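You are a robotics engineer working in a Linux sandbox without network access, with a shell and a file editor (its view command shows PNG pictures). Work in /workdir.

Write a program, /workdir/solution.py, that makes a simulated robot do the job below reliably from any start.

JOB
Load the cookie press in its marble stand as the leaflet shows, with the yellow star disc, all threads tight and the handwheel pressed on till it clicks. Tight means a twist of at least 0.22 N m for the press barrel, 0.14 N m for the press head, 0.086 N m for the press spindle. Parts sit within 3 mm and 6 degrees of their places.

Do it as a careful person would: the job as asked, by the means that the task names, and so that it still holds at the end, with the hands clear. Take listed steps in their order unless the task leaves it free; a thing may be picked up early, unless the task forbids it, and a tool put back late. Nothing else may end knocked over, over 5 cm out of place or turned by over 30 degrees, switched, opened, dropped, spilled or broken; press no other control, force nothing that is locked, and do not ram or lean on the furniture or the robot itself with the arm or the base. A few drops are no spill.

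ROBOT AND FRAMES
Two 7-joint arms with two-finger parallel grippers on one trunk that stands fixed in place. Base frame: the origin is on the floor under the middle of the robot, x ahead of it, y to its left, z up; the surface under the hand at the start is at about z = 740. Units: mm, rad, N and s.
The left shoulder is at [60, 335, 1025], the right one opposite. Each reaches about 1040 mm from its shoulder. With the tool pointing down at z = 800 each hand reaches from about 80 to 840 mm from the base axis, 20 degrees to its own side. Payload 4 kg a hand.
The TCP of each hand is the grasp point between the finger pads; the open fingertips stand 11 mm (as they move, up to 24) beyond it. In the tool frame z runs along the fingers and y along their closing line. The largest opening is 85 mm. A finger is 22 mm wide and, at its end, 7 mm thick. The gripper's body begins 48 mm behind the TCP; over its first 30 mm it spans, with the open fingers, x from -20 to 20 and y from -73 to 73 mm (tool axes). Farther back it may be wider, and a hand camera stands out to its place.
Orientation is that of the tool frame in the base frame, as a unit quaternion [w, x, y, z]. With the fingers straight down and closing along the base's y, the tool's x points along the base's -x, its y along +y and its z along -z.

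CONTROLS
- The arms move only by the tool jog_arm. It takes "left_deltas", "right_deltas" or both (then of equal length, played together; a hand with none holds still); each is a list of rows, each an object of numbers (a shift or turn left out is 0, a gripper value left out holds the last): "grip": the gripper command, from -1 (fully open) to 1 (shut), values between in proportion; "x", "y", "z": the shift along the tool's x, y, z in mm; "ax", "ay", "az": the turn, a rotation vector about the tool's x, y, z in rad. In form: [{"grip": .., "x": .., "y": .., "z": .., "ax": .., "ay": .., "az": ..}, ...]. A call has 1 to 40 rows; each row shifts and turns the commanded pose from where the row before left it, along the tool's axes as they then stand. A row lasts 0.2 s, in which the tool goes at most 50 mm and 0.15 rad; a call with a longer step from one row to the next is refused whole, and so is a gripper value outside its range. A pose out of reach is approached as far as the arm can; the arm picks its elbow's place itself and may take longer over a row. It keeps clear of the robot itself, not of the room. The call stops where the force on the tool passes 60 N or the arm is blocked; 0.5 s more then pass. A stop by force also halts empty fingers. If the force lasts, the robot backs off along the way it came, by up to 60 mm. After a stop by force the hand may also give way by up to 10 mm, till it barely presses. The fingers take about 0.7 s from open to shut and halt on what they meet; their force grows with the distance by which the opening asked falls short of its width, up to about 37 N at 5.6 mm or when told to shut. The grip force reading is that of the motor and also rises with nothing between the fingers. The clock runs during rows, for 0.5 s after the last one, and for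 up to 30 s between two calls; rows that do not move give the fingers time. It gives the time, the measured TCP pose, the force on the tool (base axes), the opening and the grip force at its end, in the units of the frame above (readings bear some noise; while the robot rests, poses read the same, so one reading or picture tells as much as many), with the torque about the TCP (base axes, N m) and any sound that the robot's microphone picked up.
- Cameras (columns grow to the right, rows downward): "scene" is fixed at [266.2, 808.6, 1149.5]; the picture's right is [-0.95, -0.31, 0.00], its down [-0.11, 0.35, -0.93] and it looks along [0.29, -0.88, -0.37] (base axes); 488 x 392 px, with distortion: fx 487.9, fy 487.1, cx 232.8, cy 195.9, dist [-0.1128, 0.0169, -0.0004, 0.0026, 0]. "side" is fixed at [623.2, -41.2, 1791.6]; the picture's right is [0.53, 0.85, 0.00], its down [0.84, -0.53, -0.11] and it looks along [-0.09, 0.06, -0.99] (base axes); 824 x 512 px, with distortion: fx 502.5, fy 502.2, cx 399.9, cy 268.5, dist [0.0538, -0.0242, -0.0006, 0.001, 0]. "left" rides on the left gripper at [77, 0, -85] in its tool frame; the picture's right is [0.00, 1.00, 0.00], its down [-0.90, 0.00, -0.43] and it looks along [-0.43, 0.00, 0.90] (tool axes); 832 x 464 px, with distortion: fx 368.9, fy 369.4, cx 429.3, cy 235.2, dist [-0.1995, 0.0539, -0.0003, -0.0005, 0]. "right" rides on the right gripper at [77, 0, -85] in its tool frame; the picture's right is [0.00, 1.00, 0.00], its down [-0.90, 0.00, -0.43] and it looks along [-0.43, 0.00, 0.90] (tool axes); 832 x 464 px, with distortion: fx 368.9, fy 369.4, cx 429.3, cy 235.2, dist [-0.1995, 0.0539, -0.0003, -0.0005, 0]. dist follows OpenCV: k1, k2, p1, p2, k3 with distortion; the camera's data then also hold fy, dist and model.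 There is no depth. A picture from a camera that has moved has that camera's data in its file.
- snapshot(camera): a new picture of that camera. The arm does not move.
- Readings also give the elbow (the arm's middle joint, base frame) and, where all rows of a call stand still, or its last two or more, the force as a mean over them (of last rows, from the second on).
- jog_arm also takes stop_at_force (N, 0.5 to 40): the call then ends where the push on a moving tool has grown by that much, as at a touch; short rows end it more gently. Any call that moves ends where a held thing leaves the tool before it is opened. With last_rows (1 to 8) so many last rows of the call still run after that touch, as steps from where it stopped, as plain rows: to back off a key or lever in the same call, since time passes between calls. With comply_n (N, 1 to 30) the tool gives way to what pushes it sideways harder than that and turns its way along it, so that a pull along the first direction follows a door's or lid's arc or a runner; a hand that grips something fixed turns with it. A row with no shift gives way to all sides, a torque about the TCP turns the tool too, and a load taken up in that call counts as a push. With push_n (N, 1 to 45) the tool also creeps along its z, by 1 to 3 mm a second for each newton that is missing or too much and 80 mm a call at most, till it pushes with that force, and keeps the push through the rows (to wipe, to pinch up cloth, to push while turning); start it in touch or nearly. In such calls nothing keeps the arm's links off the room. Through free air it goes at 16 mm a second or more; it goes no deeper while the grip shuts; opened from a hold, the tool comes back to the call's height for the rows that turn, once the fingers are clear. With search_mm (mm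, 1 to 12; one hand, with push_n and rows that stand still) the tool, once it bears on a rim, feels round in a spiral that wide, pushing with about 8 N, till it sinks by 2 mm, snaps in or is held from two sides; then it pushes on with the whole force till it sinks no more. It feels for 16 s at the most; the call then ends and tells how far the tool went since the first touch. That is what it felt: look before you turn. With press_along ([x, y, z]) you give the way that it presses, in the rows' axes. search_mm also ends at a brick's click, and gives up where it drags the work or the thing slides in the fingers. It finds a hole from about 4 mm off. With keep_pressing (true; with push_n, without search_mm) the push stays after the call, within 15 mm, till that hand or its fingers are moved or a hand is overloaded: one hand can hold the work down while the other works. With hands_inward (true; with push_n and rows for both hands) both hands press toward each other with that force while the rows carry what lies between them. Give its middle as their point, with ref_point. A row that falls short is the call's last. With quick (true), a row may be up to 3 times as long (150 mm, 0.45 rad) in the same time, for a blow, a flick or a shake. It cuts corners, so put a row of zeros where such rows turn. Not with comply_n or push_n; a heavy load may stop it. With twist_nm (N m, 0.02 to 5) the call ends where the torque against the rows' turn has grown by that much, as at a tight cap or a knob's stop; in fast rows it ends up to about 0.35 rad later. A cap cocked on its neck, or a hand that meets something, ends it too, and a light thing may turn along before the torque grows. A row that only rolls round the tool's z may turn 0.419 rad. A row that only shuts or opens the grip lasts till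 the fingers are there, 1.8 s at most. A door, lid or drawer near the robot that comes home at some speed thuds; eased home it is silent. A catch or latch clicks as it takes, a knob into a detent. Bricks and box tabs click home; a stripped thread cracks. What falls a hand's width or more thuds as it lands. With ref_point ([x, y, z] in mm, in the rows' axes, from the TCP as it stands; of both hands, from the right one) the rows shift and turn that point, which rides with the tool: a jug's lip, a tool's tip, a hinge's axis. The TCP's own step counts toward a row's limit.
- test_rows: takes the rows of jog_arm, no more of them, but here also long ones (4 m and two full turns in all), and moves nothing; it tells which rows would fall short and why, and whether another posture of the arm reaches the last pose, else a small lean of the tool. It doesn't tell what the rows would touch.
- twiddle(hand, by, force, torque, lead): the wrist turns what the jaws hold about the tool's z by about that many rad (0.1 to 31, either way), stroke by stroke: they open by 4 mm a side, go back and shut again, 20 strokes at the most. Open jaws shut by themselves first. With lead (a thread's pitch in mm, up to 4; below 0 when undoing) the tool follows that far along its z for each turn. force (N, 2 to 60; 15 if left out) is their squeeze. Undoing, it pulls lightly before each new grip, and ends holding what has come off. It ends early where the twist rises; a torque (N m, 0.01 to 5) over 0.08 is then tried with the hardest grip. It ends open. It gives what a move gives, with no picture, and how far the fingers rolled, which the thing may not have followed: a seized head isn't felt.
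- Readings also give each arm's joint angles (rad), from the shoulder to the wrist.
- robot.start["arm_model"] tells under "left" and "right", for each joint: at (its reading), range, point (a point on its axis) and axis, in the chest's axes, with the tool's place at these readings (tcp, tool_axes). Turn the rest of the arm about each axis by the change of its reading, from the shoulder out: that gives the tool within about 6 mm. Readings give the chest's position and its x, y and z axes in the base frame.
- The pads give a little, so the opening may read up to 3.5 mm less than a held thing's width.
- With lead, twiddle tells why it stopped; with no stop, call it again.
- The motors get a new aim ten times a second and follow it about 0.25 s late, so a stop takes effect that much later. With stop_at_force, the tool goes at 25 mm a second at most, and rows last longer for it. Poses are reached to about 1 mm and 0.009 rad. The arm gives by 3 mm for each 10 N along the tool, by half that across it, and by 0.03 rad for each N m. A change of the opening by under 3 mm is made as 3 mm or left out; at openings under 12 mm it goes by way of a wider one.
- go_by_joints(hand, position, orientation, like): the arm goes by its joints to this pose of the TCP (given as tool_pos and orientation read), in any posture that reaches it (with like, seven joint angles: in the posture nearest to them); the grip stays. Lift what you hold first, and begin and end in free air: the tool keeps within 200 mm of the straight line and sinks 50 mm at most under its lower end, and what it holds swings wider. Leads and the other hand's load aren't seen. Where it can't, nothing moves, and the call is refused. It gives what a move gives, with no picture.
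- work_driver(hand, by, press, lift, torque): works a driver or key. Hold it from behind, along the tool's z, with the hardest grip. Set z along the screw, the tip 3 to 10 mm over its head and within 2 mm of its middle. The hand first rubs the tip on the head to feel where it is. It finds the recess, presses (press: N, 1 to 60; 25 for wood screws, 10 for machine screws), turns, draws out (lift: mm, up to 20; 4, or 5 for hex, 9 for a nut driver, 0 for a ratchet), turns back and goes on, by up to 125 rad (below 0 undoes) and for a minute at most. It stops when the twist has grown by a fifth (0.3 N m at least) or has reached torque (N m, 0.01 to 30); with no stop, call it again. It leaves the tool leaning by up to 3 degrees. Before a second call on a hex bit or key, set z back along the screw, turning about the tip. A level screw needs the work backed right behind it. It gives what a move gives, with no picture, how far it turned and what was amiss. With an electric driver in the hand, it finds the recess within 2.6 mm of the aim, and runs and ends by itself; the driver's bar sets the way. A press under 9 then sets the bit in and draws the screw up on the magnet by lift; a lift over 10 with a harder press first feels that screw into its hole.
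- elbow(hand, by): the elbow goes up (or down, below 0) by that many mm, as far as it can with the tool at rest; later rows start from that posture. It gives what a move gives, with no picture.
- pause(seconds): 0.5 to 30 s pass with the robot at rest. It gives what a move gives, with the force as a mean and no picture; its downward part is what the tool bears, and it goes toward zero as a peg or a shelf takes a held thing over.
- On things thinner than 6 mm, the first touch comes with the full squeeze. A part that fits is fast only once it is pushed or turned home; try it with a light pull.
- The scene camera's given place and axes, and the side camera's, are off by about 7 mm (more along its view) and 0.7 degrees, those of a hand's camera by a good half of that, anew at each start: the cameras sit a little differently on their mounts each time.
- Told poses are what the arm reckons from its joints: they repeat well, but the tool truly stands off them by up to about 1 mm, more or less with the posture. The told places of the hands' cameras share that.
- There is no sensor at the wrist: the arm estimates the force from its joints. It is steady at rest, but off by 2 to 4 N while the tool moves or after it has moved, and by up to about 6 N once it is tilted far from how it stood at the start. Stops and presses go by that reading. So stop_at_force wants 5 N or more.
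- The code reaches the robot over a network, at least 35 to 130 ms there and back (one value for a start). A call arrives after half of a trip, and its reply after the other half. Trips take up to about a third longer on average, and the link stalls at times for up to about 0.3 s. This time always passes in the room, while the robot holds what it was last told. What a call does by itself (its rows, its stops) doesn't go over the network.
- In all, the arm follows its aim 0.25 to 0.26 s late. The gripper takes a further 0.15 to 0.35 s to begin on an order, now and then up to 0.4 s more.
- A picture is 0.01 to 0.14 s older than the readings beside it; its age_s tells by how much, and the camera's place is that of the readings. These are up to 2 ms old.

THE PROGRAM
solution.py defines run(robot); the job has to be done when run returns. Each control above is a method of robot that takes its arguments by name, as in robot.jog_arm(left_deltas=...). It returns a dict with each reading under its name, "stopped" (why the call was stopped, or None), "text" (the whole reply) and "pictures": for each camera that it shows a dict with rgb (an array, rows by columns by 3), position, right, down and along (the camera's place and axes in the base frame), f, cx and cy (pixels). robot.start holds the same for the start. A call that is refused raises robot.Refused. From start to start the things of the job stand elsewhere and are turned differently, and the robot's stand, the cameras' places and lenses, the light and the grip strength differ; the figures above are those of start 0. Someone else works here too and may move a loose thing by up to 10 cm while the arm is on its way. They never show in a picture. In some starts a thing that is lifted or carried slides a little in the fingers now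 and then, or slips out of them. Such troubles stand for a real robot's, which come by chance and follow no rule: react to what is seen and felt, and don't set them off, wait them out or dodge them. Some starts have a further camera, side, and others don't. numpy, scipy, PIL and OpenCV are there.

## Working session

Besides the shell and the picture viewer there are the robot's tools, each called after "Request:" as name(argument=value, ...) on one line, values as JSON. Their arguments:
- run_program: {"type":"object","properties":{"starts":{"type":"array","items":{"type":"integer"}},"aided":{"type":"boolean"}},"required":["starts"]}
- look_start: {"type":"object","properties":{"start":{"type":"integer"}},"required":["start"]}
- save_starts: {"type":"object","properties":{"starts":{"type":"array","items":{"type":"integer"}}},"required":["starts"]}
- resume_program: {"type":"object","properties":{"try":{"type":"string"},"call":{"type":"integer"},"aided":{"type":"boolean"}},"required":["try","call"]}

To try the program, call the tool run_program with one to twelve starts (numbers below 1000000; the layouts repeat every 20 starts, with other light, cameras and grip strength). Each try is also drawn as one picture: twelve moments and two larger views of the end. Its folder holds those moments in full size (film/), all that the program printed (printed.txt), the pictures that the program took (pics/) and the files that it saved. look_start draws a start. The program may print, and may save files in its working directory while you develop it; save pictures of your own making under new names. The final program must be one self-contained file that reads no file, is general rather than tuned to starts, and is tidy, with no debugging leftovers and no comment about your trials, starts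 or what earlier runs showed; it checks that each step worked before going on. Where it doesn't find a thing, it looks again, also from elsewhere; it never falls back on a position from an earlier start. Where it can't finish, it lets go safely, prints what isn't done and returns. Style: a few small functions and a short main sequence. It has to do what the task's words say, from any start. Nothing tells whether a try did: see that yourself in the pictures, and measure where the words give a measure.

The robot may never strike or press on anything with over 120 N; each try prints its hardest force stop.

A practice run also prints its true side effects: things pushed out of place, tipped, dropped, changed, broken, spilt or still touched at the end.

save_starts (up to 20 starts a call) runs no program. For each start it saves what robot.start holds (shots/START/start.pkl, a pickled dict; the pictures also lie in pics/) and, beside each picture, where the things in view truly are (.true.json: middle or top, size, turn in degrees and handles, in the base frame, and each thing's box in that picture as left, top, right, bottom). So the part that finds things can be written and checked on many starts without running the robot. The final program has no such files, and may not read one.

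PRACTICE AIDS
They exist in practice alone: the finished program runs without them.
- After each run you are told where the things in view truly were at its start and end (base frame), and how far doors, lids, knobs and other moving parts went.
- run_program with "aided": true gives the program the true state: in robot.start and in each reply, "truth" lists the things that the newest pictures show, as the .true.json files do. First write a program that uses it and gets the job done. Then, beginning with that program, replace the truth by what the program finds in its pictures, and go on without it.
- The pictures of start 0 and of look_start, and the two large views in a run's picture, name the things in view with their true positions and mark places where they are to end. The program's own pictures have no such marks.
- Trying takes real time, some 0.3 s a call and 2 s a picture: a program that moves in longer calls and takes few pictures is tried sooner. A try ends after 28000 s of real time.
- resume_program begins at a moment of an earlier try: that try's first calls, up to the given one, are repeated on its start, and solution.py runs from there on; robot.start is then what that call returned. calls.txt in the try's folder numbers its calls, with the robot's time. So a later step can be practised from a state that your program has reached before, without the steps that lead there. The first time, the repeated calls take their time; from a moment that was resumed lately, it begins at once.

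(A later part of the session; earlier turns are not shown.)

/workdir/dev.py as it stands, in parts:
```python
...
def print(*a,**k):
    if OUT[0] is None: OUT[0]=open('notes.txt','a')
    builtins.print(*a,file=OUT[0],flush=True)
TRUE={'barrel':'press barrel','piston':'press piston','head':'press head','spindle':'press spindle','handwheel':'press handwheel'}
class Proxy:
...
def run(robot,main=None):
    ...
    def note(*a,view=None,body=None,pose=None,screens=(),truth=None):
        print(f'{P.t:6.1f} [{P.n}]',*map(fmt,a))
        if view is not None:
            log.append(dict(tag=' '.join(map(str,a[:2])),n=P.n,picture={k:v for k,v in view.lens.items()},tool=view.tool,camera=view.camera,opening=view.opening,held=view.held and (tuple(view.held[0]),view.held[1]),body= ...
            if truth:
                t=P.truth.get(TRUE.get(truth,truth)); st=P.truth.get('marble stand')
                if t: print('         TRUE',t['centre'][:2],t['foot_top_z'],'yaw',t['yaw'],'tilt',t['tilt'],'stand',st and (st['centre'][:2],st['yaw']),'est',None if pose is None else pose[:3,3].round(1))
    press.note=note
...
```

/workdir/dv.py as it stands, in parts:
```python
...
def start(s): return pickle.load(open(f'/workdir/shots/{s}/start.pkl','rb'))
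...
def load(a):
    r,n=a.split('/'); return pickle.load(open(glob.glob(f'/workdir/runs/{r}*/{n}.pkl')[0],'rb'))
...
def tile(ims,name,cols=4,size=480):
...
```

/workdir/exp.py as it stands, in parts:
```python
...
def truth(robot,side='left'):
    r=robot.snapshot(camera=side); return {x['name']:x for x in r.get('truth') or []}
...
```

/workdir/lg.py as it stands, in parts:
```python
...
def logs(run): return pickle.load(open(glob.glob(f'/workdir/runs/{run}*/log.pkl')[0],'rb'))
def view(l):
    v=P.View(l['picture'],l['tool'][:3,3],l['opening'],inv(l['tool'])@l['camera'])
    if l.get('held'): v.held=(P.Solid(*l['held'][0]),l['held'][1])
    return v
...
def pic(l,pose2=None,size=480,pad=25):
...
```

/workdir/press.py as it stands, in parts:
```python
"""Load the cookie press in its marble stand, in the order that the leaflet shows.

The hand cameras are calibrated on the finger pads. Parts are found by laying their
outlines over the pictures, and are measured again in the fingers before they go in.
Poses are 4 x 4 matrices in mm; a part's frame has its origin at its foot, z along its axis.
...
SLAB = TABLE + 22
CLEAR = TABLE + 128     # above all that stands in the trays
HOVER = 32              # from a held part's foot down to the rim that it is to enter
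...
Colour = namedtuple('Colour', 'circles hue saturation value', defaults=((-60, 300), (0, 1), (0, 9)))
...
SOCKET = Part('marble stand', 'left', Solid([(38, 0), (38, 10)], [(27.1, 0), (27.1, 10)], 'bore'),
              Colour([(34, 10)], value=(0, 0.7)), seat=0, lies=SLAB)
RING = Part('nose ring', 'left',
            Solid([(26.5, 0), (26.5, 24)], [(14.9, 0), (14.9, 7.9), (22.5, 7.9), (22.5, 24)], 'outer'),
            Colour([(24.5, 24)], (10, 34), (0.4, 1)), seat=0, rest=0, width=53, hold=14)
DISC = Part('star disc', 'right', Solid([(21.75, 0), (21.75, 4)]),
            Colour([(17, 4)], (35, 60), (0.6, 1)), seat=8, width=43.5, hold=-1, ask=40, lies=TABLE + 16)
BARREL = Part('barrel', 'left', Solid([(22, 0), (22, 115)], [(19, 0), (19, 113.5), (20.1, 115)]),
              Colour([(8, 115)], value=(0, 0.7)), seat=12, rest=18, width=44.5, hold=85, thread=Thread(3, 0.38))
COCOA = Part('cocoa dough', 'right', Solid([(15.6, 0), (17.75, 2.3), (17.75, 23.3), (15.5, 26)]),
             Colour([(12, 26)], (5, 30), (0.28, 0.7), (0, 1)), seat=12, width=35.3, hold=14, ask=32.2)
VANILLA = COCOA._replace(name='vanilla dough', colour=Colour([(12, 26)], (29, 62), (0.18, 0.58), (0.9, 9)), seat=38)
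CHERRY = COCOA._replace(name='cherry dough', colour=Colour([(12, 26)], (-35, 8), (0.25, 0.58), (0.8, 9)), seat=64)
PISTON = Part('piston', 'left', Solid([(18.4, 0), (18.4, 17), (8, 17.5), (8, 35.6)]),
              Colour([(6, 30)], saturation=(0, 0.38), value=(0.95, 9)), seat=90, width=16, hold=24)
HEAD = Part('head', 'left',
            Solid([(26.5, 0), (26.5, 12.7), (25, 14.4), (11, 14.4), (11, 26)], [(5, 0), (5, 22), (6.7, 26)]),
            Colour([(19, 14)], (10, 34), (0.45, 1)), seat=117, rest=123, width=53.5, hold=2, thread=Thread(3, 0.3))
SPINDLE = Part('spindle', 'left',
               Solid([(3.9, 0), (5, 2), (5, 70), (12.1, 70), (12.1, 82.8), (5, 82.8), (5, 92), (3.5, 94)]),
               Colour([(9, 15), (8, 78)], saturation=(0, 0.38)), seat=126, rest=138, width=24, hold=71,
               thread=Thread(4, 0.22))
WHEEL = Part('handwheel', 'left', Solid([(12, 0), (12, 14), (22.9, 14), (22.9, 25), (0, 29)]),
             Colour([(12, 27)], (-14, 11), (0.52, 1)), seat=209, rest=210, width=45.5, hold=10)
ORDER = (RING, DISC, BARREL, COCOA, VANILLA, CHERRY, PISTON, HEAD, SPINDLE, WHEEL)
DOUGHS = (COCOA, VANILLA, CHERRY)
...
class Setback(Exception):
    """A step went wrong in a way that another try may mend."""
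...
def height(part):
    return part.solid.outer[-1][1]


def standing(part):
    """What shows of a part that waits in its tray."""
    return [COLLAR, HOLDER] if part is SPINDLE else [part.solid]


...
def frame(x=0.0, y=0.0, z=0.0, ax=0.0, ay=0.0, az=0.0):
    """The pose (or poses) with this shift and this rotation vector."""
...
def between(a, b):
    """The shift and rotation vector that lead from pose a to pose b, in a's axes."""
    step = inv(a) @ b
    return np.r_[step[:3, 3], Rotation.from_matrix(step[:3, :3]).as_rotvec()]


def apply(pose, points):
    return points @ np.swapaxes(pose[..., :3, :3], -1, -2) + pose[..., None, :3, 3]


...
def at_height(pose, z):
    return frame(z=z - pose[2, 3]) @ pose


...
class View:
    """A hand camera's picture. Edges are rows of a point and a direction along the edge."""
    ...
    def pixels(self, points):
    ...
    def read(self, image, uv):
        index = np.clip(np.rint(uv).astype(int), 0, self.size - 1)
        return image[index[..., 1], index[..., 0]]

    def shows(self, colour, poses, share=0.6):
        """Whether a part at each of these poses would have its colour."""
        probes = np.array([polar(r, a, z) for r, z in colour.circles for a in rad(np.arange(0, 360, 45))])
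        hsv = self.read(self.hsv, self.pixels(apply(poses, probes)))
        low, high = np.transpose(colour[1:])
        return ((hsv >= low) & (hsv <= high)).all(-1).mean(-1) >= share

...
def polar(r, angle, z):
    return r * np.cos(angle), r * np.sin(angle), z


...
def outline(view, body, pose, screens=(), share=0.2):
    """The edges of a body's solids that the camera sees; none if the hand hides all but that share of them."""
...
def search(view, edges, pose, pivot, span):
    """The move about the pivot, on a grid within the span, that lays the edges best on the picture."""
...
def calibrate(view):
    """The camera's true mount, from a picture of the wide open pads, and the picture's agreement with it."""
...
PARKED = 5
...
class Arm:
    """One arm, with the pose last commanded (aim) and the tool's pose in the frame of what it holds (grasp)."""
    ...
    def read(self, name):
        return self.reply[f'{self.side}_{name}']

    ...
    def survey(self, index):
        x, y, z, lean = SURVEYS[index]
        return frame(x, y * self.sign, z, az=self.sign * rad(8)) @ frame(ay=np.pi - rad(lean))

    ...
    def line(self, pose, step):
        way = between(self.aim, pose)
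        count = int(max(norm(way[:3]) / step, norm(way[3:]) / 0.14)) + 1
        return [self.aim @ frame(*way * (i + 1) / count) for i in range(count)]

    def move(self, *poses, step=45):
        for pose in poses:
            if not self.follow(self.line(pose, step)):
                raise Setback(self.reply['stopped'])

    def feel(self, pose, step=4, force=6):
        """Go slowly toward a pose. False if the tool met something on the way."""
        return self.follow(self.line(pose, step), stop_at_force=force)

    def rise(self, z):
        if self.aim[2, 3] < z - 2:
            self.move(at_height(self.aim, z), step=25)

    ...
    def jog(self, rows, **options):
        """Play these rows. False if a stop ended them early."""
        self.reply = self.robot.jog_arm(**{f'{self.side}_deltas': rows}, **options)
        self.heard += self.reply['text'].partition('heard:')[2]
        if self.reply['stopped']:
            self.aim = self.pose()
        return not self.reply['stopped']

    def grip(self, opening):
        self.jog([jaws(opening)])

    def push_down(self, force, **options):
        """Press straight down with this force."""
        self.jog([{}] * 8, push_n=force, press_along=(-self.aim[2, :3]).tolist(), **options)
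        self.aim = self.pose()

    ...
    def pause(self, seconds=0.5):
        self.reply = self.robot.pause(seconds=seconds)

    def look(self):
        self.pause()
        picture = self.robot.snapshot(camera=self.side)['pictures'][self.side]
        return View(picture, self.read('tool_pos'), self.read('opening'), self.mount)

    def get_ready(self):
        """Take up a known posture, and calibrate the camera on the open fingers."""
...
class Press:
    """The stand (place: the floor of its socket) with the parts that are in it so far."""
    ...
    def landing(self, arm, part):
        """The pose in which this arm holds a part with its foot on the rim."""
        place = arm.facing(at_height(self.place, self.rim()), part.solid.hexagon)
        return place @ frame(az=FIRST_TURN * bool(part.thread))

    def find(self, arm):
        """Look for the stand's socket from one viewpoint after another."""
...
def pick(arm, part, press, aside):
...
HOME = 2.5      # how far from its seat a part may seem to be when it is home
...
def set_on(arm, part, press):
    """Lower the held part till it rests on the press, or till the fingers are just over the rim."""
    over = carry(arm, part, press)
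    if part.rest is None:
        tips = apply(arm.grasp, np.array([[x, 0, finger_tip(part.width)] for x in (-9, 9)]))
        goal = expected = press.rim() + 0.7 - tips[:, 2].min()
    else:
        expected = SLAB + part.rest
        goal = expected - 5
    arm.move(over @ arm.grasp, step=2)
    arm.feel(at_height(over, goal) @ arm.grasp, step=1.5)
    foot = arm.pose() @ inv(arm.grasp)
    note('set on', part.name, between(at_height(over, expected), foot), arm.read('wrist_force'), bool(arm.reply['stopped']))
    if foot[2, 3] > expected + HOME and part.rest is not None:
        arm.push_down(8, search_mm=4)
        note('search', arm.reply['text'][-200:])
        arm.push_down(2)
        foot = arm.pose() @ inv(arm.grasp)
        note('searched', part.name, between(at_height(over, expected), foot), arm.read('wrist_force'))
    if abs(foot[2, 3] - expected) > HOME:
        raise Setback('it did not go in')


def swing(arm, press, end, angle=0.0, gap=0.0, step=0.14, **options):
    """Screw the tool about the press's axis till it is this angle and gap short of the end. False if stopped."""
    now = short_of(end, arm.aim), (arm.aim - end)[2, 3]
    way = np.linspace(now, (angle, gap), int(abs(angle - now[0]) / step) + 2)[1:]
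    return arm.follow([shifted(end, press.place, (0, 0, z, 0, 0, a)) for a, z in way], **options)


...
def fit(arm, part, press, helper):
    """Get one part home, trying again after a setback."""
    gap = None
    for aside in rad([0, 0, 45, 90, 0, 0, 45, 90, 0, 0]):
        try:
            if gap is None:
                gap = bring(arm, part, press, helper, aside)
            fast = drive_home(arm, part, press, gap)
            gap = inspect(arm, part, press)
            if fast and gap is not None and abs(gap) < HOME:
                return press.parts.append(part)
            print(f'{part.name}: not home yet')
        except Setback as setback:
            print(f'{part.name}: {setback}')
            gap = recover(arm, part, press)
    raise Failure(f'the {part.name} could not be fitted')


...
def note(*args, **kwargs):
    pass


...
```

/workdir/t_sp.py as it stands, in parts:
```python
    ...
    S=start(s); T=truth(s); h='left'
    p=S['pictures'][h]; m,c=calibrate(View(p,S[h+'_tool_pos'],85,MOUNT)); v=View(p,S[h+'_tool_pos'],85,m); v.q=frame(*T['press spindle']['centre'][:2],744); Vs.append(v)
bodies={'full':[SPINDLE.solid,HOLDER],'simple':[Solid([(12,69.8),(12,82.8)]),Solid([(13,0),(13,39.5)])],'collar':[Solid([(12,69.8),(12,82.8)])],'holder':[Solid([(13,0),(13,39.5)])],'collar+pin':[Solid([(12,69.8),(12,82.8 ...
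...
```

View /workdir/tmp/a.png

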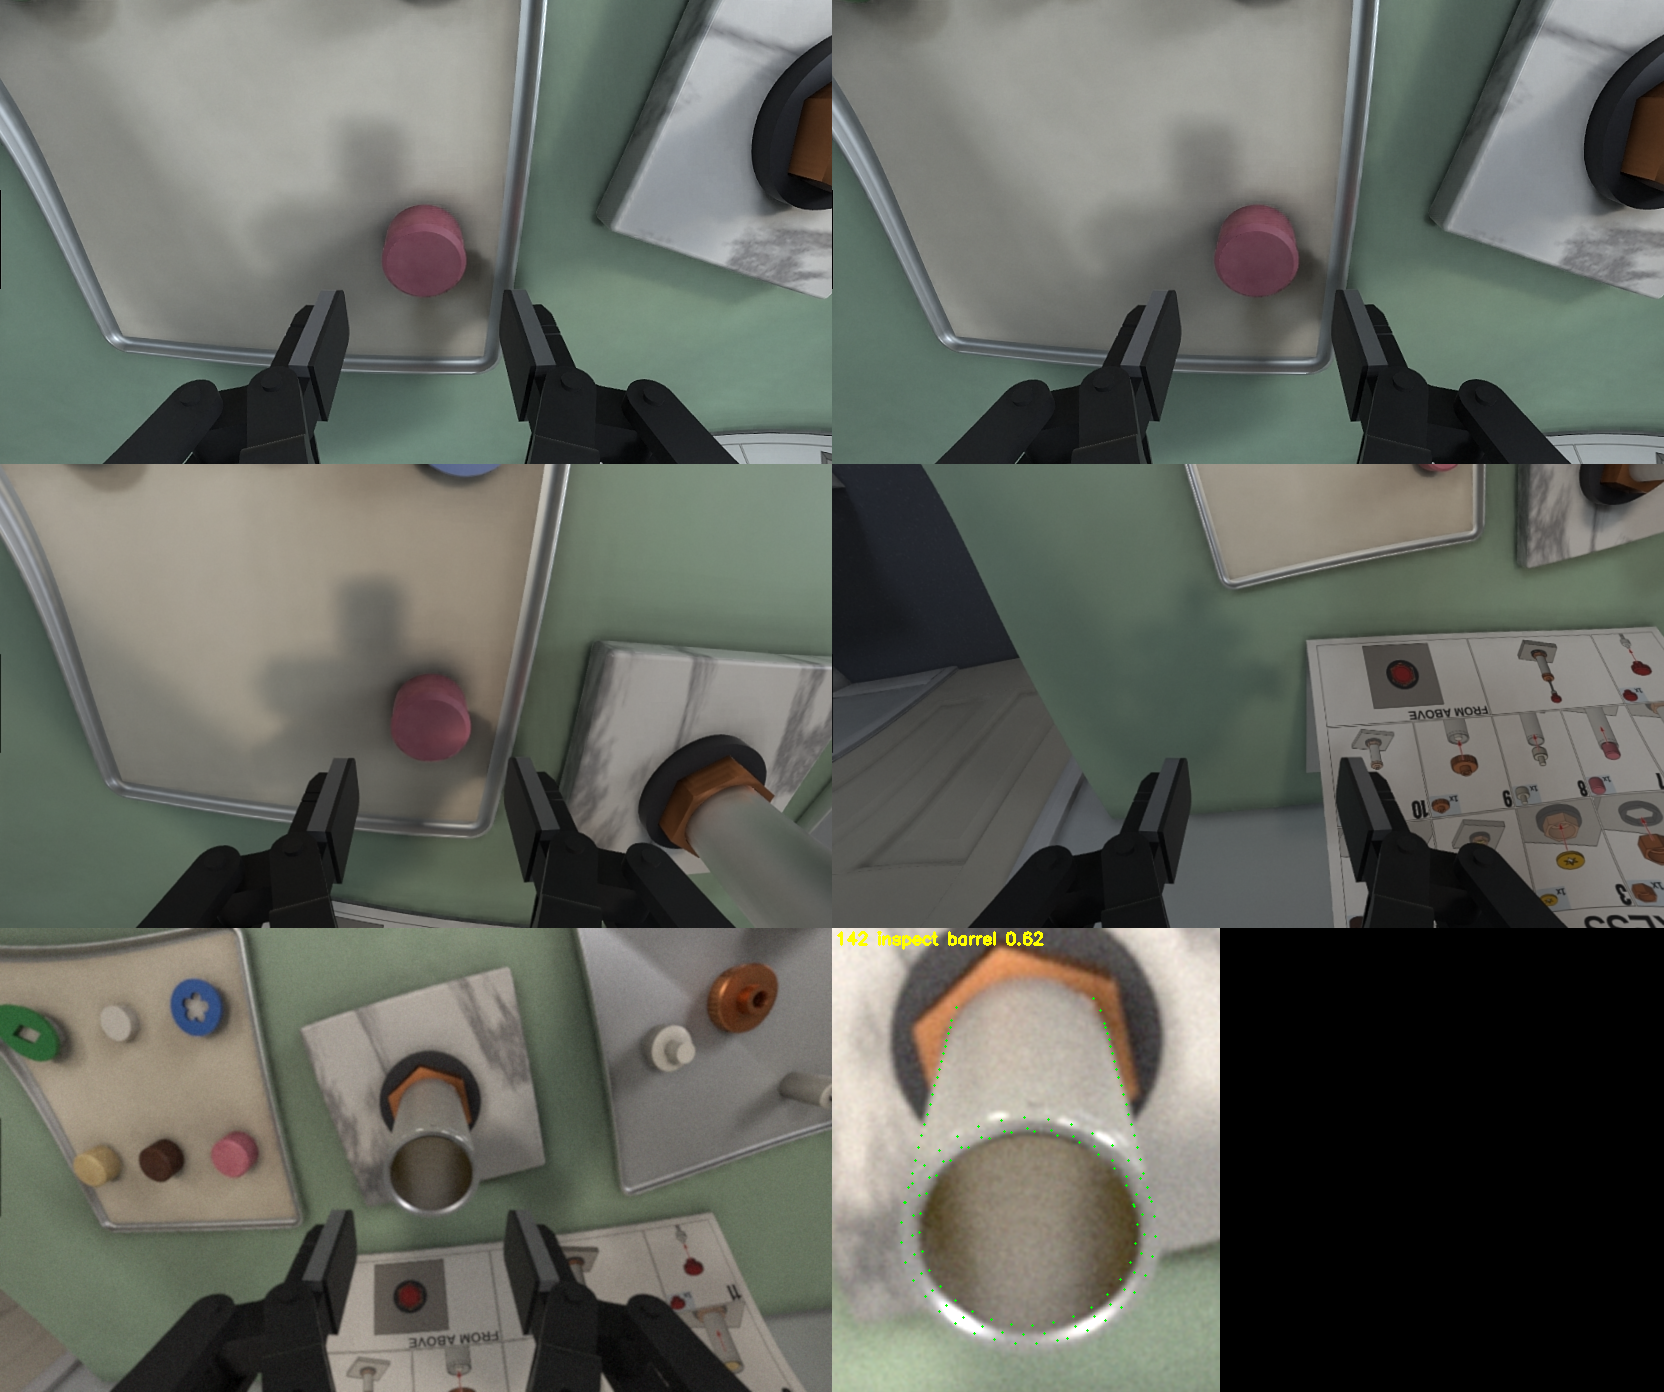

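```bash
cd /workdir && grep -h "inspect" runs/02[12]_*/notes.txt | grep -v "dough\|disc" | sed 's/nose ring/ring/; s/\[[0-9]*\] inspect//; s/[][|]/ /g' | awk '{a[$2]=a[$2]" "$5} END{for(k in a) print k,a[k]}' | cut -c1-420
cat > t_col2.py <<'E'
import lg,press as P,numpy as np,glob,os,pickle,dv
N={'nose ring':P.RING,'star disc':P.DISC,'press barrel':P.BARREL,'cocoa dough':P.COCOA,'vanilla dough':P.VANILLA,'cherry dough':P.CHERRY,'press piston':P.PISTON,'press head':P.HEAD,'press spindle':P.SPINDLE,'press handwheel':P.WHEEL,'marble stand':P.SOCKET}
D={}
def add(v,T,src,only=None):
    for n,part in N.items():
        t=T.get(n)
        if not t or (only and part.name not in only): continue
        z=P.SLAB if part is P.SOCKET else t['foot_top_z'][0]
        if part is not P.SOCKET and abs(z-part.lies)>1.5: continue
        if part is P.SOCKET and 'nose ring' in T and np.hypot(*np.subtract(T['nose ring']['centre'],t['centre'])[:2])<20 and src[0]!='s': continue
        pose=P.frame(*t['centre'][:2],z,az=np.radians(t['yaw']))
        if part is P.SOCKET: pose=P.frame(*t['centre'][:2],z)
        if P.outline(v,P.standing(part),pose,(),0.85) is None: continue
        top=np.array([P.polar(r,a,z) for r,z in part.colour.circles for a in np.radians(np.arange(0,360,45))])
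        hsv=v.read(v.hsv,v.pixels(P.apply(pose,top)))
        eye=(np.linalg.inv(pose)@v.camera)[:3,3]; a0=np.arctan2(eye[1],eye[0])
        r=max(r for r,_ in part.solid.outer); zs=np.mean([z for rr,z in part.solid.outer if rr==r])
        side=v.read(v.hsv,v.pixels(P.apply(pose,np.array([P.polar(r,a0+a,zs) for a in(-.6,-.3,0,.3,.6)]))))
        D.setdefault(part.name,[]).append((np.median(hsv,0),np.median(side,0),v.shows(part.colour,pose),src,np.hypot(*eye[:2])/eye[2]))
for r in sorted(glob.glob('runs/02[12]_*')+glob.glob('runs/018_*')):
    for l in lg.logs(os.path.basename(r)):
        if l['tag'].split()[0] in('hover','scan') and l['n']<420: add(lg.view(l),l['truth'],r[5:]+' %d %s'%(l['n'],l['tag']))
for s in range(20):
    S=dv.start(s); T=dv.truth(s)
    for h in('left','right'):
        p=S['pictures'][h]; m,c=P.calibrate(P.View(p,S[h+'_tool_pos'],85,P.MOUNT)); add(P.View(p,S[h+'_tool_pos'],85,m),T,'s%d %s'%(s,h))
pickle.dump(D,open('tmp/col.pkl','wb'))
for n,a in D.items():
    top=np.array([x[0] for x in a]); side=np.array([x[1] for x in a if x[4]>.4]); q=(0,2,50,98,100)
    print('%-14s n%3d miss %d'%(n,len(a),sum(not x[2] for x in a)),'H',np.percentile(top[:,0],q).round(),'S',np.percentile(top[:,1],q).round(2),'V',np.percentile(top[:,2],q).round(2))
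    print('%-14s n%3d       '%('  side',len(side)),'H',np.percentile(side[:,0],q).round(),'S',np.percentile(side[:,1],q).round(2),'V',np.percentile(side[:,2],q).round(2))
E
python3 t_col2.py
```

```text
spindle  0.32 0.23 -0.28 0.12 0.10 0.23 0.51 0.38 0.33 0.71 0.39 0.06 0.69 0.47 0.35 -0.07 -0.44 0.74 -0.44 -0.09 0.74 -0.30 -0.39 -0.80
barrel  -1.25 -0.88 -0.73 -0.92 -1.42 -1.66 -0.88 -0.34 -0.10 -0.48 -0.49 -4.70 -4.99 -4.79 -4.85 -4.78 -4.56 -4.89 -4.83 -5.05 -5.10 -0.29 0.13 0.35 -0.24 0.05 -0.35 -0.51
handwheel  -0.36 -0.45 0.55 0.32 -0.31 0.23 0.54 0.08 -0.21 0.61 0.84 0.59 -0.14 0.41
piston  -0.31 1.05 0.07 -0.53 -0.90 0.31 0.45 0.10 0.52 0.21 0.67 0.99 0.90 0.15 0.37
ring  -0.44 -0.35 -0.12 -0.39 -0.49 -0.44 -0.35 0.05 -0.06 -0.26 -0.24 0.18 -0.06 0.22 0.43 -0.16 -0.02 -0.48 -0.28
head  -0.83 -0.45 -0.13 -0.59 -0.95 -0.19 -0.20 0.10 0.32 -0.21 0.42 0.52 -0.08 0.00 -0.51
nose ring      n 63 miss 1 H [20. 20. 23. 25. 27.] S [0.4  0.54 0.62 0.71 0.75] V [0.57 0.59 0.8  1.21 1.54]
  side         n 51        H [18. 18. 23. 26. 27.] S [0.34 0.37 0.54 0.72 0.73] V [0.55 0.57 0.88 1.38 1.45]
piston         n113 miss 12 H [ 23.  25.  37. 205. 243.] S [0.01 0.02 0.1  0.26 0.31] V [0.64 0.71 1.34 1.67 1.83]
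  side         n 90        H [ 10.  15.  35. 222. 226.] S [0.01 0.02 0.09 0.23 0.29] V [0.35 0.4  0.74 1.37 1.44]
handwheel      n108 miss 0 H [-2. -2.  2.  3.  4.] S [0.61 0.63 0.71 0.77 0.79] V [0.77 0.78 0.99 1.18 1.2 ]
  side         n 68        H [-4. -4.  2.  4.  5.] S [0.35 0.44 0.66 0.75 0.81] V [0.45 0.48 0.64 0.74 0.99]
barrel         n 48 miss 0 H [ -1.  -0.  33. 232. 236.] S [0.02 0.03 0.06 0.28 0.29] V [0.09 0.11 0.24 0.36 0.55]
  side         n 30        H [ 17.  20.  45. 215. 218.] S [0.02 0.02 0.08 0.2  0.26] V [0.62 0.63 0.9  1.05 1.05]
cherry dough   n137 miss 19 H [-21. -20.  -9.  -2.   1.] S [0.33 0.35 0.4  0.44 0.49] V [0.73 0.74 1.24 1.69 1.92]
  side         n131        H [-27. -18.  -6.   2.   4.] S [0.34 0.35 0.41 0.47 0.52] V [0.62 0.67 0.92 1.42 1.56]
head           n 97 miss 0 H [20. 21. 23. 25. 26.] S [0.57 0.6  0.67 0.73 0.75] V [0.57 0.59 0.77 1.13 1.22]
  side         n 78        H [18. 18. 22. 25. 26.] S [0.34 0.35 0.52 0.7  0.71] V [0.51 0.58 0.76 1.02 1.07]
spindle        n 90 miss 0 H [ 22.  27.  38. 219. 221.] S [0.02 0.03 0.08 0.19 0.27] V [0.71 0.75 0.84 0.97 0.98]
  side         n 75        H [ 21.  24.  43. 217. 252.] S [0.03 0.03 0.08 0.23 0.31] V [0.51 0.54 0.64 0.84 0.86]
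marble stand   n 34 miss 0 H [-40. -35. 212. 276. 280.] S [0.02 0.03 0.05 0.23 0.32] V [0.28 0.31 0.39 0.48 0.48]
  side         n 34        H [-34. -31.  24. 247. 266.] S [0.02 0.02 0.06 0.22 0.35] V [0.2  0.23 0.35 0.56 0.6 ]
star disc      n 52 miss 0 H [42. 42. 45. 51. 51.] S [0.73 0.75 0.81 0.86 0.87] V [0.99 1.09 1.3  1.83 1.86]
  side         n 46        H [36. 39. 44. 52. 54.] S [0.35 0.36 0.64 0.8  0.85] V [0.86 0.87 1.09 1.54 1.75]
cocoa dough    n 87 miss 1 H [16. 17. 19. 23. 24.] S [0.31 0.36 0.47 0.57 0.59] V [0.35 0.4  0.53 0.76 0.81]
  side         n 79        H [13. 17. 20. 23. 23.] S [0.32 0.36 0.52 0.63 0.67] V [0.3  0.32 0.42 0.63 0.69]
vanilla dough  n 59 miss 0 H [37. 37. 40. 53. 58.] S [0.21 0.25 0.37 0.43 0.44] V [1.01 1.06 1.29 1.67 1.82]
  side         n 53        H [35. 35. 39. 52. 58.] S [0.2  0.25 0.38 0.46 0.47] V [0.76 0.91 1.12 1.51 1.66]
```

```bash
cd /workdir && python3 - <<'E'
import glob,re,pickle
for r in sorted(glob.glob('runs/022_*')):
    for ln in open(r+'/notes.txt'):
        if '] held' in ln or '] set on' in ln or 'hover' in ln or 'around' in ln:
            m=re.search(r'\[(-?\d+\.\d+) (-?\d+\.\d+) (-?\d+\.\d+) \| (\S+) (\S+) (\S+)\]',ln); b=[float(x) for x in m.groups()]
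            lim=(4,4,1,9) if 'hover' in ln else (1.5,1,1.5,1.5)
            if abs(b[0])>lim[0] or abs(b[1])>lim[1] or abs(b[2])>lim[2] or abs(b[4])>lim[3]: print(r[9:],ln.strip()[:140])
        if 'search' in ln or '!!!' in ln and '15' not in r[9:] or 'heard' in ln and 'snap' not in ln: print(r[9:],ln.strip()[:140])
D=pickle.load(open('tmp/col.pkl','rb'))
for x in D['piston']+D['nose ring']:
    if not x[2]: print(x[0],x[3])
E
```

```text
start10 43.1 [36] set on nose ring [0.19 -0.39 7.30 | 0.10 -0.33 -0.07] [-0.3, -0.4, 0.8] True
start10 60.7 [37] search ol's z of: [1.396, -5.76]
start10 62.9 [38] searched nose ring [-1.52 1.50 -0.50 | 0.16 0.01 0.51] [2.8, -3.4, 1.3]
start10 [162] jog_arm: heard: thud
start11 40.4 [31] held nose ring [0.14 0.01 -5.38 | -0.00 -0.40 0.24] [0.3, 0.7, 0.7] 0.70
start11 [160] jog_arm: heard: thud
start11 521.1 [345] set on spindle [0.31 -1.01 0.09 | -0.18 0.17 0.04] [-0.5, 1.1, 0.5] True
start12 81.6 [67] set on star disc [0.44 1.11 -0.16 | -0.07 0.08 -0.24] [2.3, -0.9, 1.1] False
start12 [160] jog_arm: heard: thud
start14 [163] jog_arm: heard: thud
start14 !!!  392.1 [283] Stopped: the cherry dough is not to be seen. Not done: cherry dough, piston, head, spindle, handwheel.
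start14 !!!   lies None
start15 86.5 [68] held star disc [-0.59 -0.16 0.09 | -0.00 5.89 0.00] [0.36, 0.68, 0.68] 0.68
start16 [195] jog_arm: heard: thud
start17 [160] jog_arm: heard: thud
start18 42.5 [36] set on nose ring [0.54 0.04 8.30 | 0.14 0.05 -0.09] [-0.6, -0.1, -0.1] True
start18 60.1 [37] search l's z of: [0.698, -6.283]
start18 62.2 [38] searched nose ring [-2.90 0.27 0.41 | -1.07 -0.94 -0.10] [1.0, -7.4, 1.6]
start18 [162] jog_arm: heard: thud
start19 [160] jog_arm: heard: thud
start19 !!!  404.0 [291] Stopped: the cherry dough is not to be seen. Not done: cherry dough, piston, head, spindle, handwheel.
start19 !!!   lies None
start5 [163] jog_arm: heard: thud
start5 287.4 [207] hover cherry dough [14.27 7.85 0.00 | -0.00 -0.00 -0.00] [0.13, 0.13, 0.09] False 0.13
start6 [188] jog_arm: heard: thud
start6 305.4 [213] held vanilla dough [-0.04 -0.03 -1.86 | -0.00 0.12 -0.00] [0.49, 0.65, 0.65] 0.65
start6 747.1 [519] held handwheel [1.00 0.01 -2.28 | 0.00 -3.30 0.00] [0.43, 0.59, 0.56] 0.59
start8 [160] jog_arm: heard: thud
[36.954895    0.13049608  0.6531316 ] 018_start0 20 hover nose ring
[1.0911344e+02 6.3873604e-02 9.4756985e-01] 018_start13 20 hover nose ring
[37.396637   0.136773   0.8655795] 018_start9 20 hover nose ring
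[35.131878    0.11884792  0.6444317 ] 021_start0 20 hover nose ring
[37.39361     0.13567787  0.8652061 ] 021_start9 20 hover nose ring
[32.56914     0.06321199  0.7020109 ] 022_start11 20 hover nose ring
[2.0831131e+02 7.1066290e-02 9.0395278e-01] 022_start12 20 hover nose ring
[40.95992     0.08627565  0.85376084] 022_start15 26 hover nose ring
[1.0905950e+02 3.2636072e-02 7.4476874e-01] 022_start17 20 hover nose ring
[33.11917     0.19156447  0.7977172 ] 022_start18 20 hover nose ring
[39.44161     0.07784776  0.8953154 ] 022_start6 20 hover nose ring
[1.8539117e+02 9.9216789e-02 1.0071063e+00] s2 right
[21.506626   0.396419   0.6465684] s5 right
```

```bash
cd /workdir && for s in 10 18; do sed -n '1,/inspect nose/p' runs/022_start$s/notes.txt | cut -c1-190 | tail -n +3; done; grep -h "set on nose" runs/02[12]*/notes.txt
```

```text
  10.2 [11] find stand (561.9 -16.5 760.9 yaw 18.4) 0.81
  15.2 [15] scan nose ring 0 (492.5 206.5 743.7 yaw -16.2) 0.77
  23.5 [20] hover nose ring [-0.02 -0.82 -0.00 | -0.00 0.00 -0.43] [0.65, 0.29, 0.45] True 0.65
         TRUE [492.0, 206.0] [744.0, 768.0] yaw -106.0 tilt 0 stand ([562.0, -16.0], -12.0) est [493.  205.9 744. ]
  27.6 [24] around nose ring [-0.17 0.25 -0.00 | -0.00 0.00 0.08] [0.6] True 0.60
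         TRUE [492.0, 206.0] [744.0, 768.0] yaw -106.0 tilt 0 stand ([562.0, -16.0], -12.0) est [492.7 206.  744. ]
  29.6 [25] gripped nose ring 52.90 41.90 [-0.16 -0.67 -1.25 | 0.40 -0.09 -0.06]
  30.6 [26] lifted 52.90 41.70
  32.3 [27] risen 52.90 41.90
  36.5 [31] held nose ring [0.15 -0.20 0.00 | -0.00 0.00 0.29] [0.65, 0.65, 0.65] 0.65
         TRUE [562.0, -18.0] [804.0, 829.0] yaw -131.0 tilt 0 stand ([562.0, -16.0], -12.0) est [563.2 -17.4 804.5]
  36.5 [31] measure press marble stand [0.55 0.04 -0.29 | -0.02 -0.02 -0.21] 0.71
  39.4 [34] held nose ring [-0.00 -0.00 0.00 | -0.00 0.00 0.08] [0.63, 0.63, 0.63] 0.63
         TRUE [563.0, -17.0] [780.0, 805.0] yaw -132.0 tilt 0 stand ([562.0, -16.0], -12.0) est [563.7 -16.7 780.1]
  39.4 [34] measure press marble stand [-0.16 0.13 -0.45 | -0.03 -0.02 0.06] 0.75
      [36] jog_arm: stopped in row 6 (left hand): the force on the tool changed by as much as was asked; the commanded pose now lies on the row's line
  43.1 [36] set on nose ring [0.19 -0.39 7.30 | 0.10 -0.33 -0.07] [-0.3, -0.4, 0.8] True
      [37] jog_arm: the left tool went since the first touch: [-2.1, 1.7, -0.2]
  60.7 [37] search ol's z of: [1.396, -5.76]
the left tool went since the first touch: [-2.1, 1.7, -0.2]
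chest position: [-0.0, -0.2, 1024.7]
chest axes: [[1.0, 0.0, 0.0001], [0.0, 1.0, 0.0001], [-0.0001, -0.0001, 1.0]]
  62.9 [38] searched nose ring [-1.52 1.50 -0.50 | 0.16 0.01 0.51] [2.8, -3.4, 1.3]
  68.3 [43] inspect nose ring [-1.83 1.68 0.05 | 0.08 0.06 -0.01] True 0.64
  10.6 [11] find stand (650.9 26.0 761.1 yaw -6.4) 0.77
  15.6 [15] scan nose ring 0 (514.4 198.4 743.8 yaw 13.7) 0.80
  23.4 [20] hover nose ring [-0.01 0.38 0.00 | 0.00 -0.00 -0.19] [0.76, 0.39, 0.54] True 0.76
         TRUE [513.0, 198.0] [744.0, 768.0] yaw -77.0 tilt 0 stand ([649.0, 25.0], -97.0) est [514.3 198.7 744. ]
  27.4 [24] around nose ring [-0.10 -0.02 0.00 | -0.00 -0.00 -0.03] [0.7] True 0.70
         TRUE [513.0, 198.0] [744.0, 768.0] yaw -77.0 tilt 0 stand ([649.0, 25.0], -97.0) est [514.2 198.7 744. ]
  29.5 [25] gripped nose ring 53.20 31.60 [-0.15 -0.12 0.05 | -0.21 -0.14 -0.17]
  30.4 [26] lifted 53.20 32.30
  32.0 [27] risen 53.20 31.60
  36.1 [31] held nose ring [-0.07 0.05 0.00 | 0.00 0.00 0.02] [0.68, 0.68, 0.68] 0.68
         TRUE [650.0, 26.0] [803.0, 828.0] yaw -97.0 tilt 0 stand ([649.0, 25.0], -97.0) est [650.6  26.1 803.9]
  36.1 [31] measure press marble stand [-0.69 -0.54 -0.14 | -0.02 -0.03 -0.11] 0.79
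  39.0 [34] held nose ring [-0.01 0.01 -0.00 | 0.00 0.00 -0.09] [0.66, 0.66, 0.66] 0.66
         TRUE [649.0, 25.0] [778.0, 803.0] yaw -97.0 tilt 0 stand ([649.0, 25.0], -97.0) est [650.1  25.6 778.8]
  39.0 [34] measure press marble stand [0.05 0.11 -0.14 | 0.02 -0.05 0.11] 0.79
      [36] jog_arm: stopped in row 6 (left hand): the force on the tool changed by as much as was asked; the commanded pose now lies on the row's line
  42.5 [36] set on nose ring [0.54 0.04 8.30 | 0.14 0.05 -0.09] [-0.6, -0.1, -0.1] True
      [37] jog_arm: the left tool went since the first touch: [-3.7, 1.2, -0.3]
  60.1 [37] search l's z of: [0.698, -6.283]
the left tool went since the first touch: [-3.7, 1.2, -0.3]
chest position: [-0.1, -0.1, 1024.8]
chest axes: [[1.0, 0.0, 0.0003], [0.0, 1.0, 0.0002], [-0.0003, -0.0002, 1.0]]
  62.2 [38] searched nose ring [-2.90 0.27 0.41 | -1.07 -0.94 -0.10] [1.0, -7.4, 1.6]
  67.3 [43] inspect nose ring [-3.37 -0.20 0.43 | 0.04 -0.10 0.17] True 0.70
  46.9 [36] set on nose ring [-0.08 -0.02 0.09 | -0.12 -0.00 -0.40] [0.3, -0.3, 0.4] True
  45.3 [36] set on nose ring [0.11 -0.31 0.11 | 0.34 0.17 0.32] [0.5, 0.9, -0.5] True
  40.8 [36] set on nose ring [0.04 -0.55 0.30 | 0.14 -0.28 0.02] [-2.3, -0.8, 2.7] True
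  42.9 [36] set on nose ring [-0.06 -0.19 0.20 | -0.28 -0.39 0.13] [0.0, -0.1, 0.7] True
  42.2 [36] set on nose ring [-0.01 0.10 -0.11 | 0.11 -0.06 0.11] [-1.7, -0.8, -0.5] True
  43.1 [36] set on nose ring [0.19 -0.39 7.30 | 0.10 -0.33 -0.07] [-0.3, -0.4, 0.8] True
  48.1 [36] set on nose ring [-0.18 -0.55 -0.08 | 0.01 0.06 0.29] [-1.9, 1.3, -1.0] True
  44.4 [36] set on nose ring [0.05 -0.45 0.30 | 0.10 -0.08 -0.29] [-0.1, 1.8, 2.7] True
  46.6 [36] set on nose ring [-0.09 -0.46 0.10 | -0.10 0.08 0.00] [-0.2, -0.3, 0.8] True
  54.4 [42] set on nose ring [-0.39 -0.14 -0.10 | -0.24 0.01 -0.50] [-1.0, -0.7, 1.3] True
  47.5 [36] set on nose ring [-0.14 -0.53 0.09 | -0.09 -0.00 -0.04] [-2.5, -1.9, 0.8] True
  45.5 [36] set on nose ring [0.07 -0.13 -0.10 | 0.08 0.05 0.28] [0.0, 0.3, 1.2] True
  42.5 [36] set on nose ring [0.54 0.04 8.30 | 0.14 0.05 -0.09] [-0.6, -0.1, -0.1] True
  44.6 [36] set on nose ring [-0.02 -0.38 -0.11 | -0.13 -0.22 -0.08] [-2.4, -0.6, 1.3] True
  44.0 [36] set on nose ring [0.22 -0.42 0.01 | 0.08 -0.17 -0.09] [-0.4, 0.1, 1.8] True
  58.3 [36] set on nose ring [-0.23 -0.04 0.10 | 0.11 -0.09 -0.10] [0.2, -1.6, 0.8] True
  45.3 [36] set on nose ring [0.15 0.28 -0.10 | 0.12 -0.01 0.10] [1.1, 0.1, 0.3] True
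```

```bash
cd /workdir && python3 - <<'E'
import lg,dv
ims=[]
for r in('022_start10','022_start18'):
    ims+=[lg.pic(l,size=600,pad=12) for l in lg.logs(r) if l['n']<36 and l['tag'].startswith(('held','measure'))][1:]
dv.tile(ims,'lg',cols=3,size=600)
E
```

```text
(no output)
```

View /workdir/tmp/lg.png

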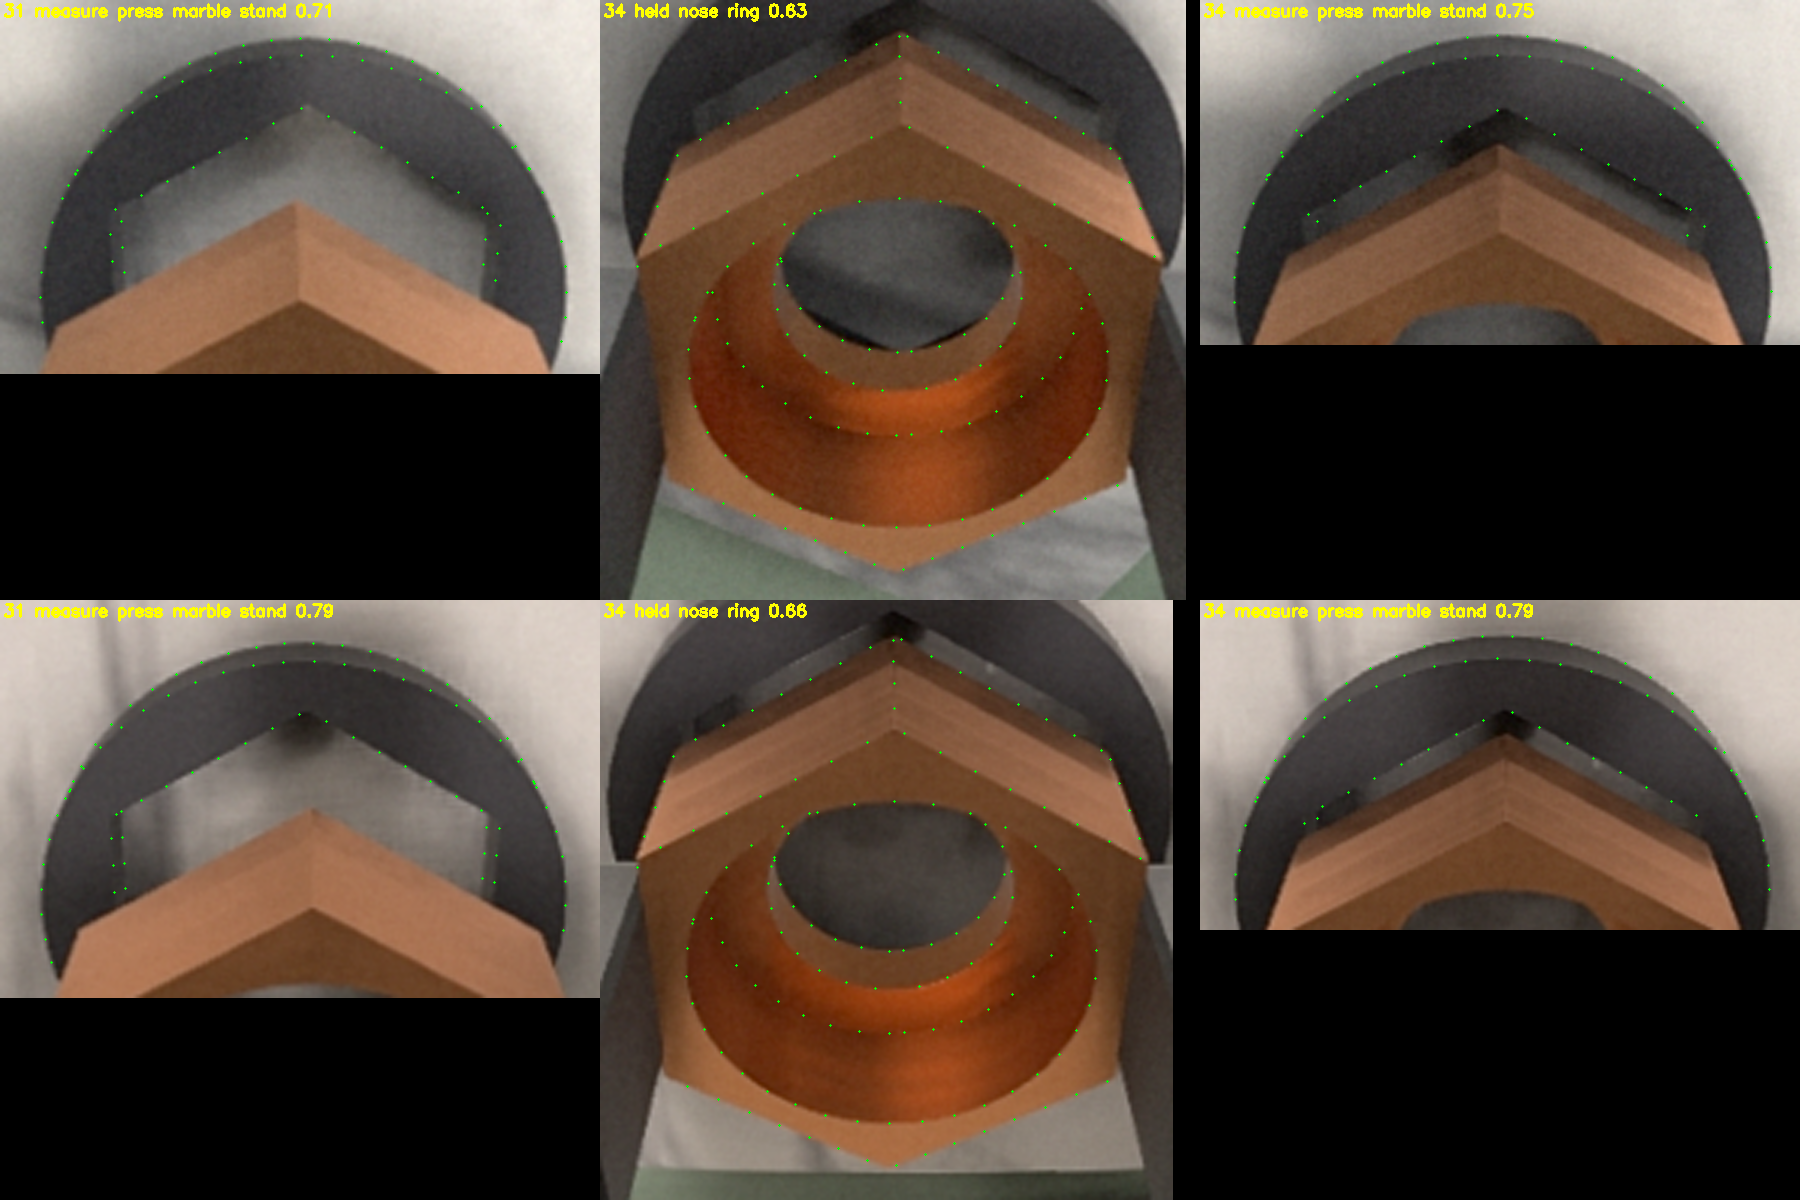

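```bash
cd /workdir && python3 - <<'E'
s=open('press.py').read()
def rep(a,b):
    global s
    assert s.count(a)==1,(s.count(a),a)
    s=s.replace(a,b)
rep("(5, 30), (0.28, 0.7), (0, 1))","(9, 29), (0.25, 0.72), (0, 1.1))")
rep("(29, 62), (0.18, 0.58), (0.9, 9))","(30, 66), (0.15, 0.58), (0.7, 9))")
rep("(-35, 8), (0.25, 0.58), (0.8, 9))","(-40, 8), (0.25, 0.58), (0.45, 9))")
rep("saturation=(0, 0.38), value=(0.95, 9))","saturation=(0, 0.4), value=(0.5, 9))")
rep("Colour([(24.5, 24)], (10, 34), (0.4, 1))","Colour([(24.5, 24)], (10, 34), (0.33, 1))")
rep("Colour([(9, 15), (8, 78)], saturation=(0, 0.38))","Colour([(9, 15), (8, 78)], saturation=(0, 0.4))")
rep("if fast and gap is not None and abs(gap) < HOME:","if fast and gap is not None and gap < HOME:")
a=s.index("    arm.feel(at_height(over, goal) @ arm.grasp, step=1.5)"); b=s.index("def swing(")
s=s[:a]+'''    for force in (6, 8, 10, 0):
        if force:
            arm.feel(at_height(over, goal) @ arm.grasp, step=1.5, force=force)
        elif part not in (DISC, *DOUGHS):
            arm.push_down(8, search_mm=4)
            arm.push_down(2)
            press.place[:2, 3] = (arm.pose() @ inv(arm.grasp))[:2, 3]
        foot = arm.pose() @ inv(arm.grasp)
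        note('set on', part.name, force, between(at_height(over, expected), foot), arm.read('wrist_force'), bool(arm.reply['stopped']))
        if foot[2, 3] < expected + HOME:
            break
    if abs(foot[2, 3] - expected) > HOME:
        raise Setback('it did not go in')


'''+s[b:]
open('press.py','w').write(s)
E
cat > exp.py <<'E'
import numpy as np, pickle, press as P
from press import *
import dev
def main(robot):
    left, right = Arm(robot, 'left'), Arm(robot, 'right'); press = Press(); out=[]
    rng=np.random.default_rng(int(robot.start['left_tool_pos'][0]*10))
    def shots(arm,tag):
        for i in (0,2):
            arm.rise(950); arm.move(arm.survey(i)); v=arm.look(); P.note('view',f'{tag} {arm.side} {i}',0,view=v)
    for arm in (right,left): arm.get_ready(); arm.move(arm.survey(PARKED))
    for arm in (right,left): shots(arm,'ref'); arm.move(arm.survey(PARKED))
    press.find(left)
    for part in (DISC,COCOA,VANILLA,CHERRY,WHEEL,RING,HEAD,PISTON,SPINDLE,BARREL):
        arm, helper = (left, right) if part.hand == 'left' else (right, left)
        helper.move(helper.survey(PARKED))
        try:
            pick(arm,part,press,0)
            z=max(CLEAR,SLAB+max(p.seat+height(p) for p in (SOCKET,)+ORDER[:ORDER.index(part)])+HOVER)
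            arm.rise(z+arm.grasp[2,3])
            poses=arm.line(at_height(press.landing(arm,part),z)@arm.grasp,35)
            rows=[dict(zip(('x','y','z','ax','ay','az'),between(a,b).round(6).tolist())) for a,b in zip([arm.aim,*poses],poses)]
            k=rng.integers(0,max(len(rows)-4,1)); rows[k]['grip']=-1
            arm.aim=poses[-1]; arm.jog(rows); arm.grasp=None; arm.pause(2)
            shots(arm,part.name)
            t=robot.truth.get(dev.TRUE.get(part.name,part.name)); print(part.name,k,len(rows),t and (t['centre'],t['tilt']))
        except (Setback,Failure) as e:
            print(part.name,e); arm.grasp=None; arm.grip(85); arm.rise(950)
E
cat > solution.py <<'E'
import sys; sys.path.insert(0,'/workdir')
import dev, exp
def run(robot): dev.run(robot, exp.main)
E
```

```text
(no output)
```

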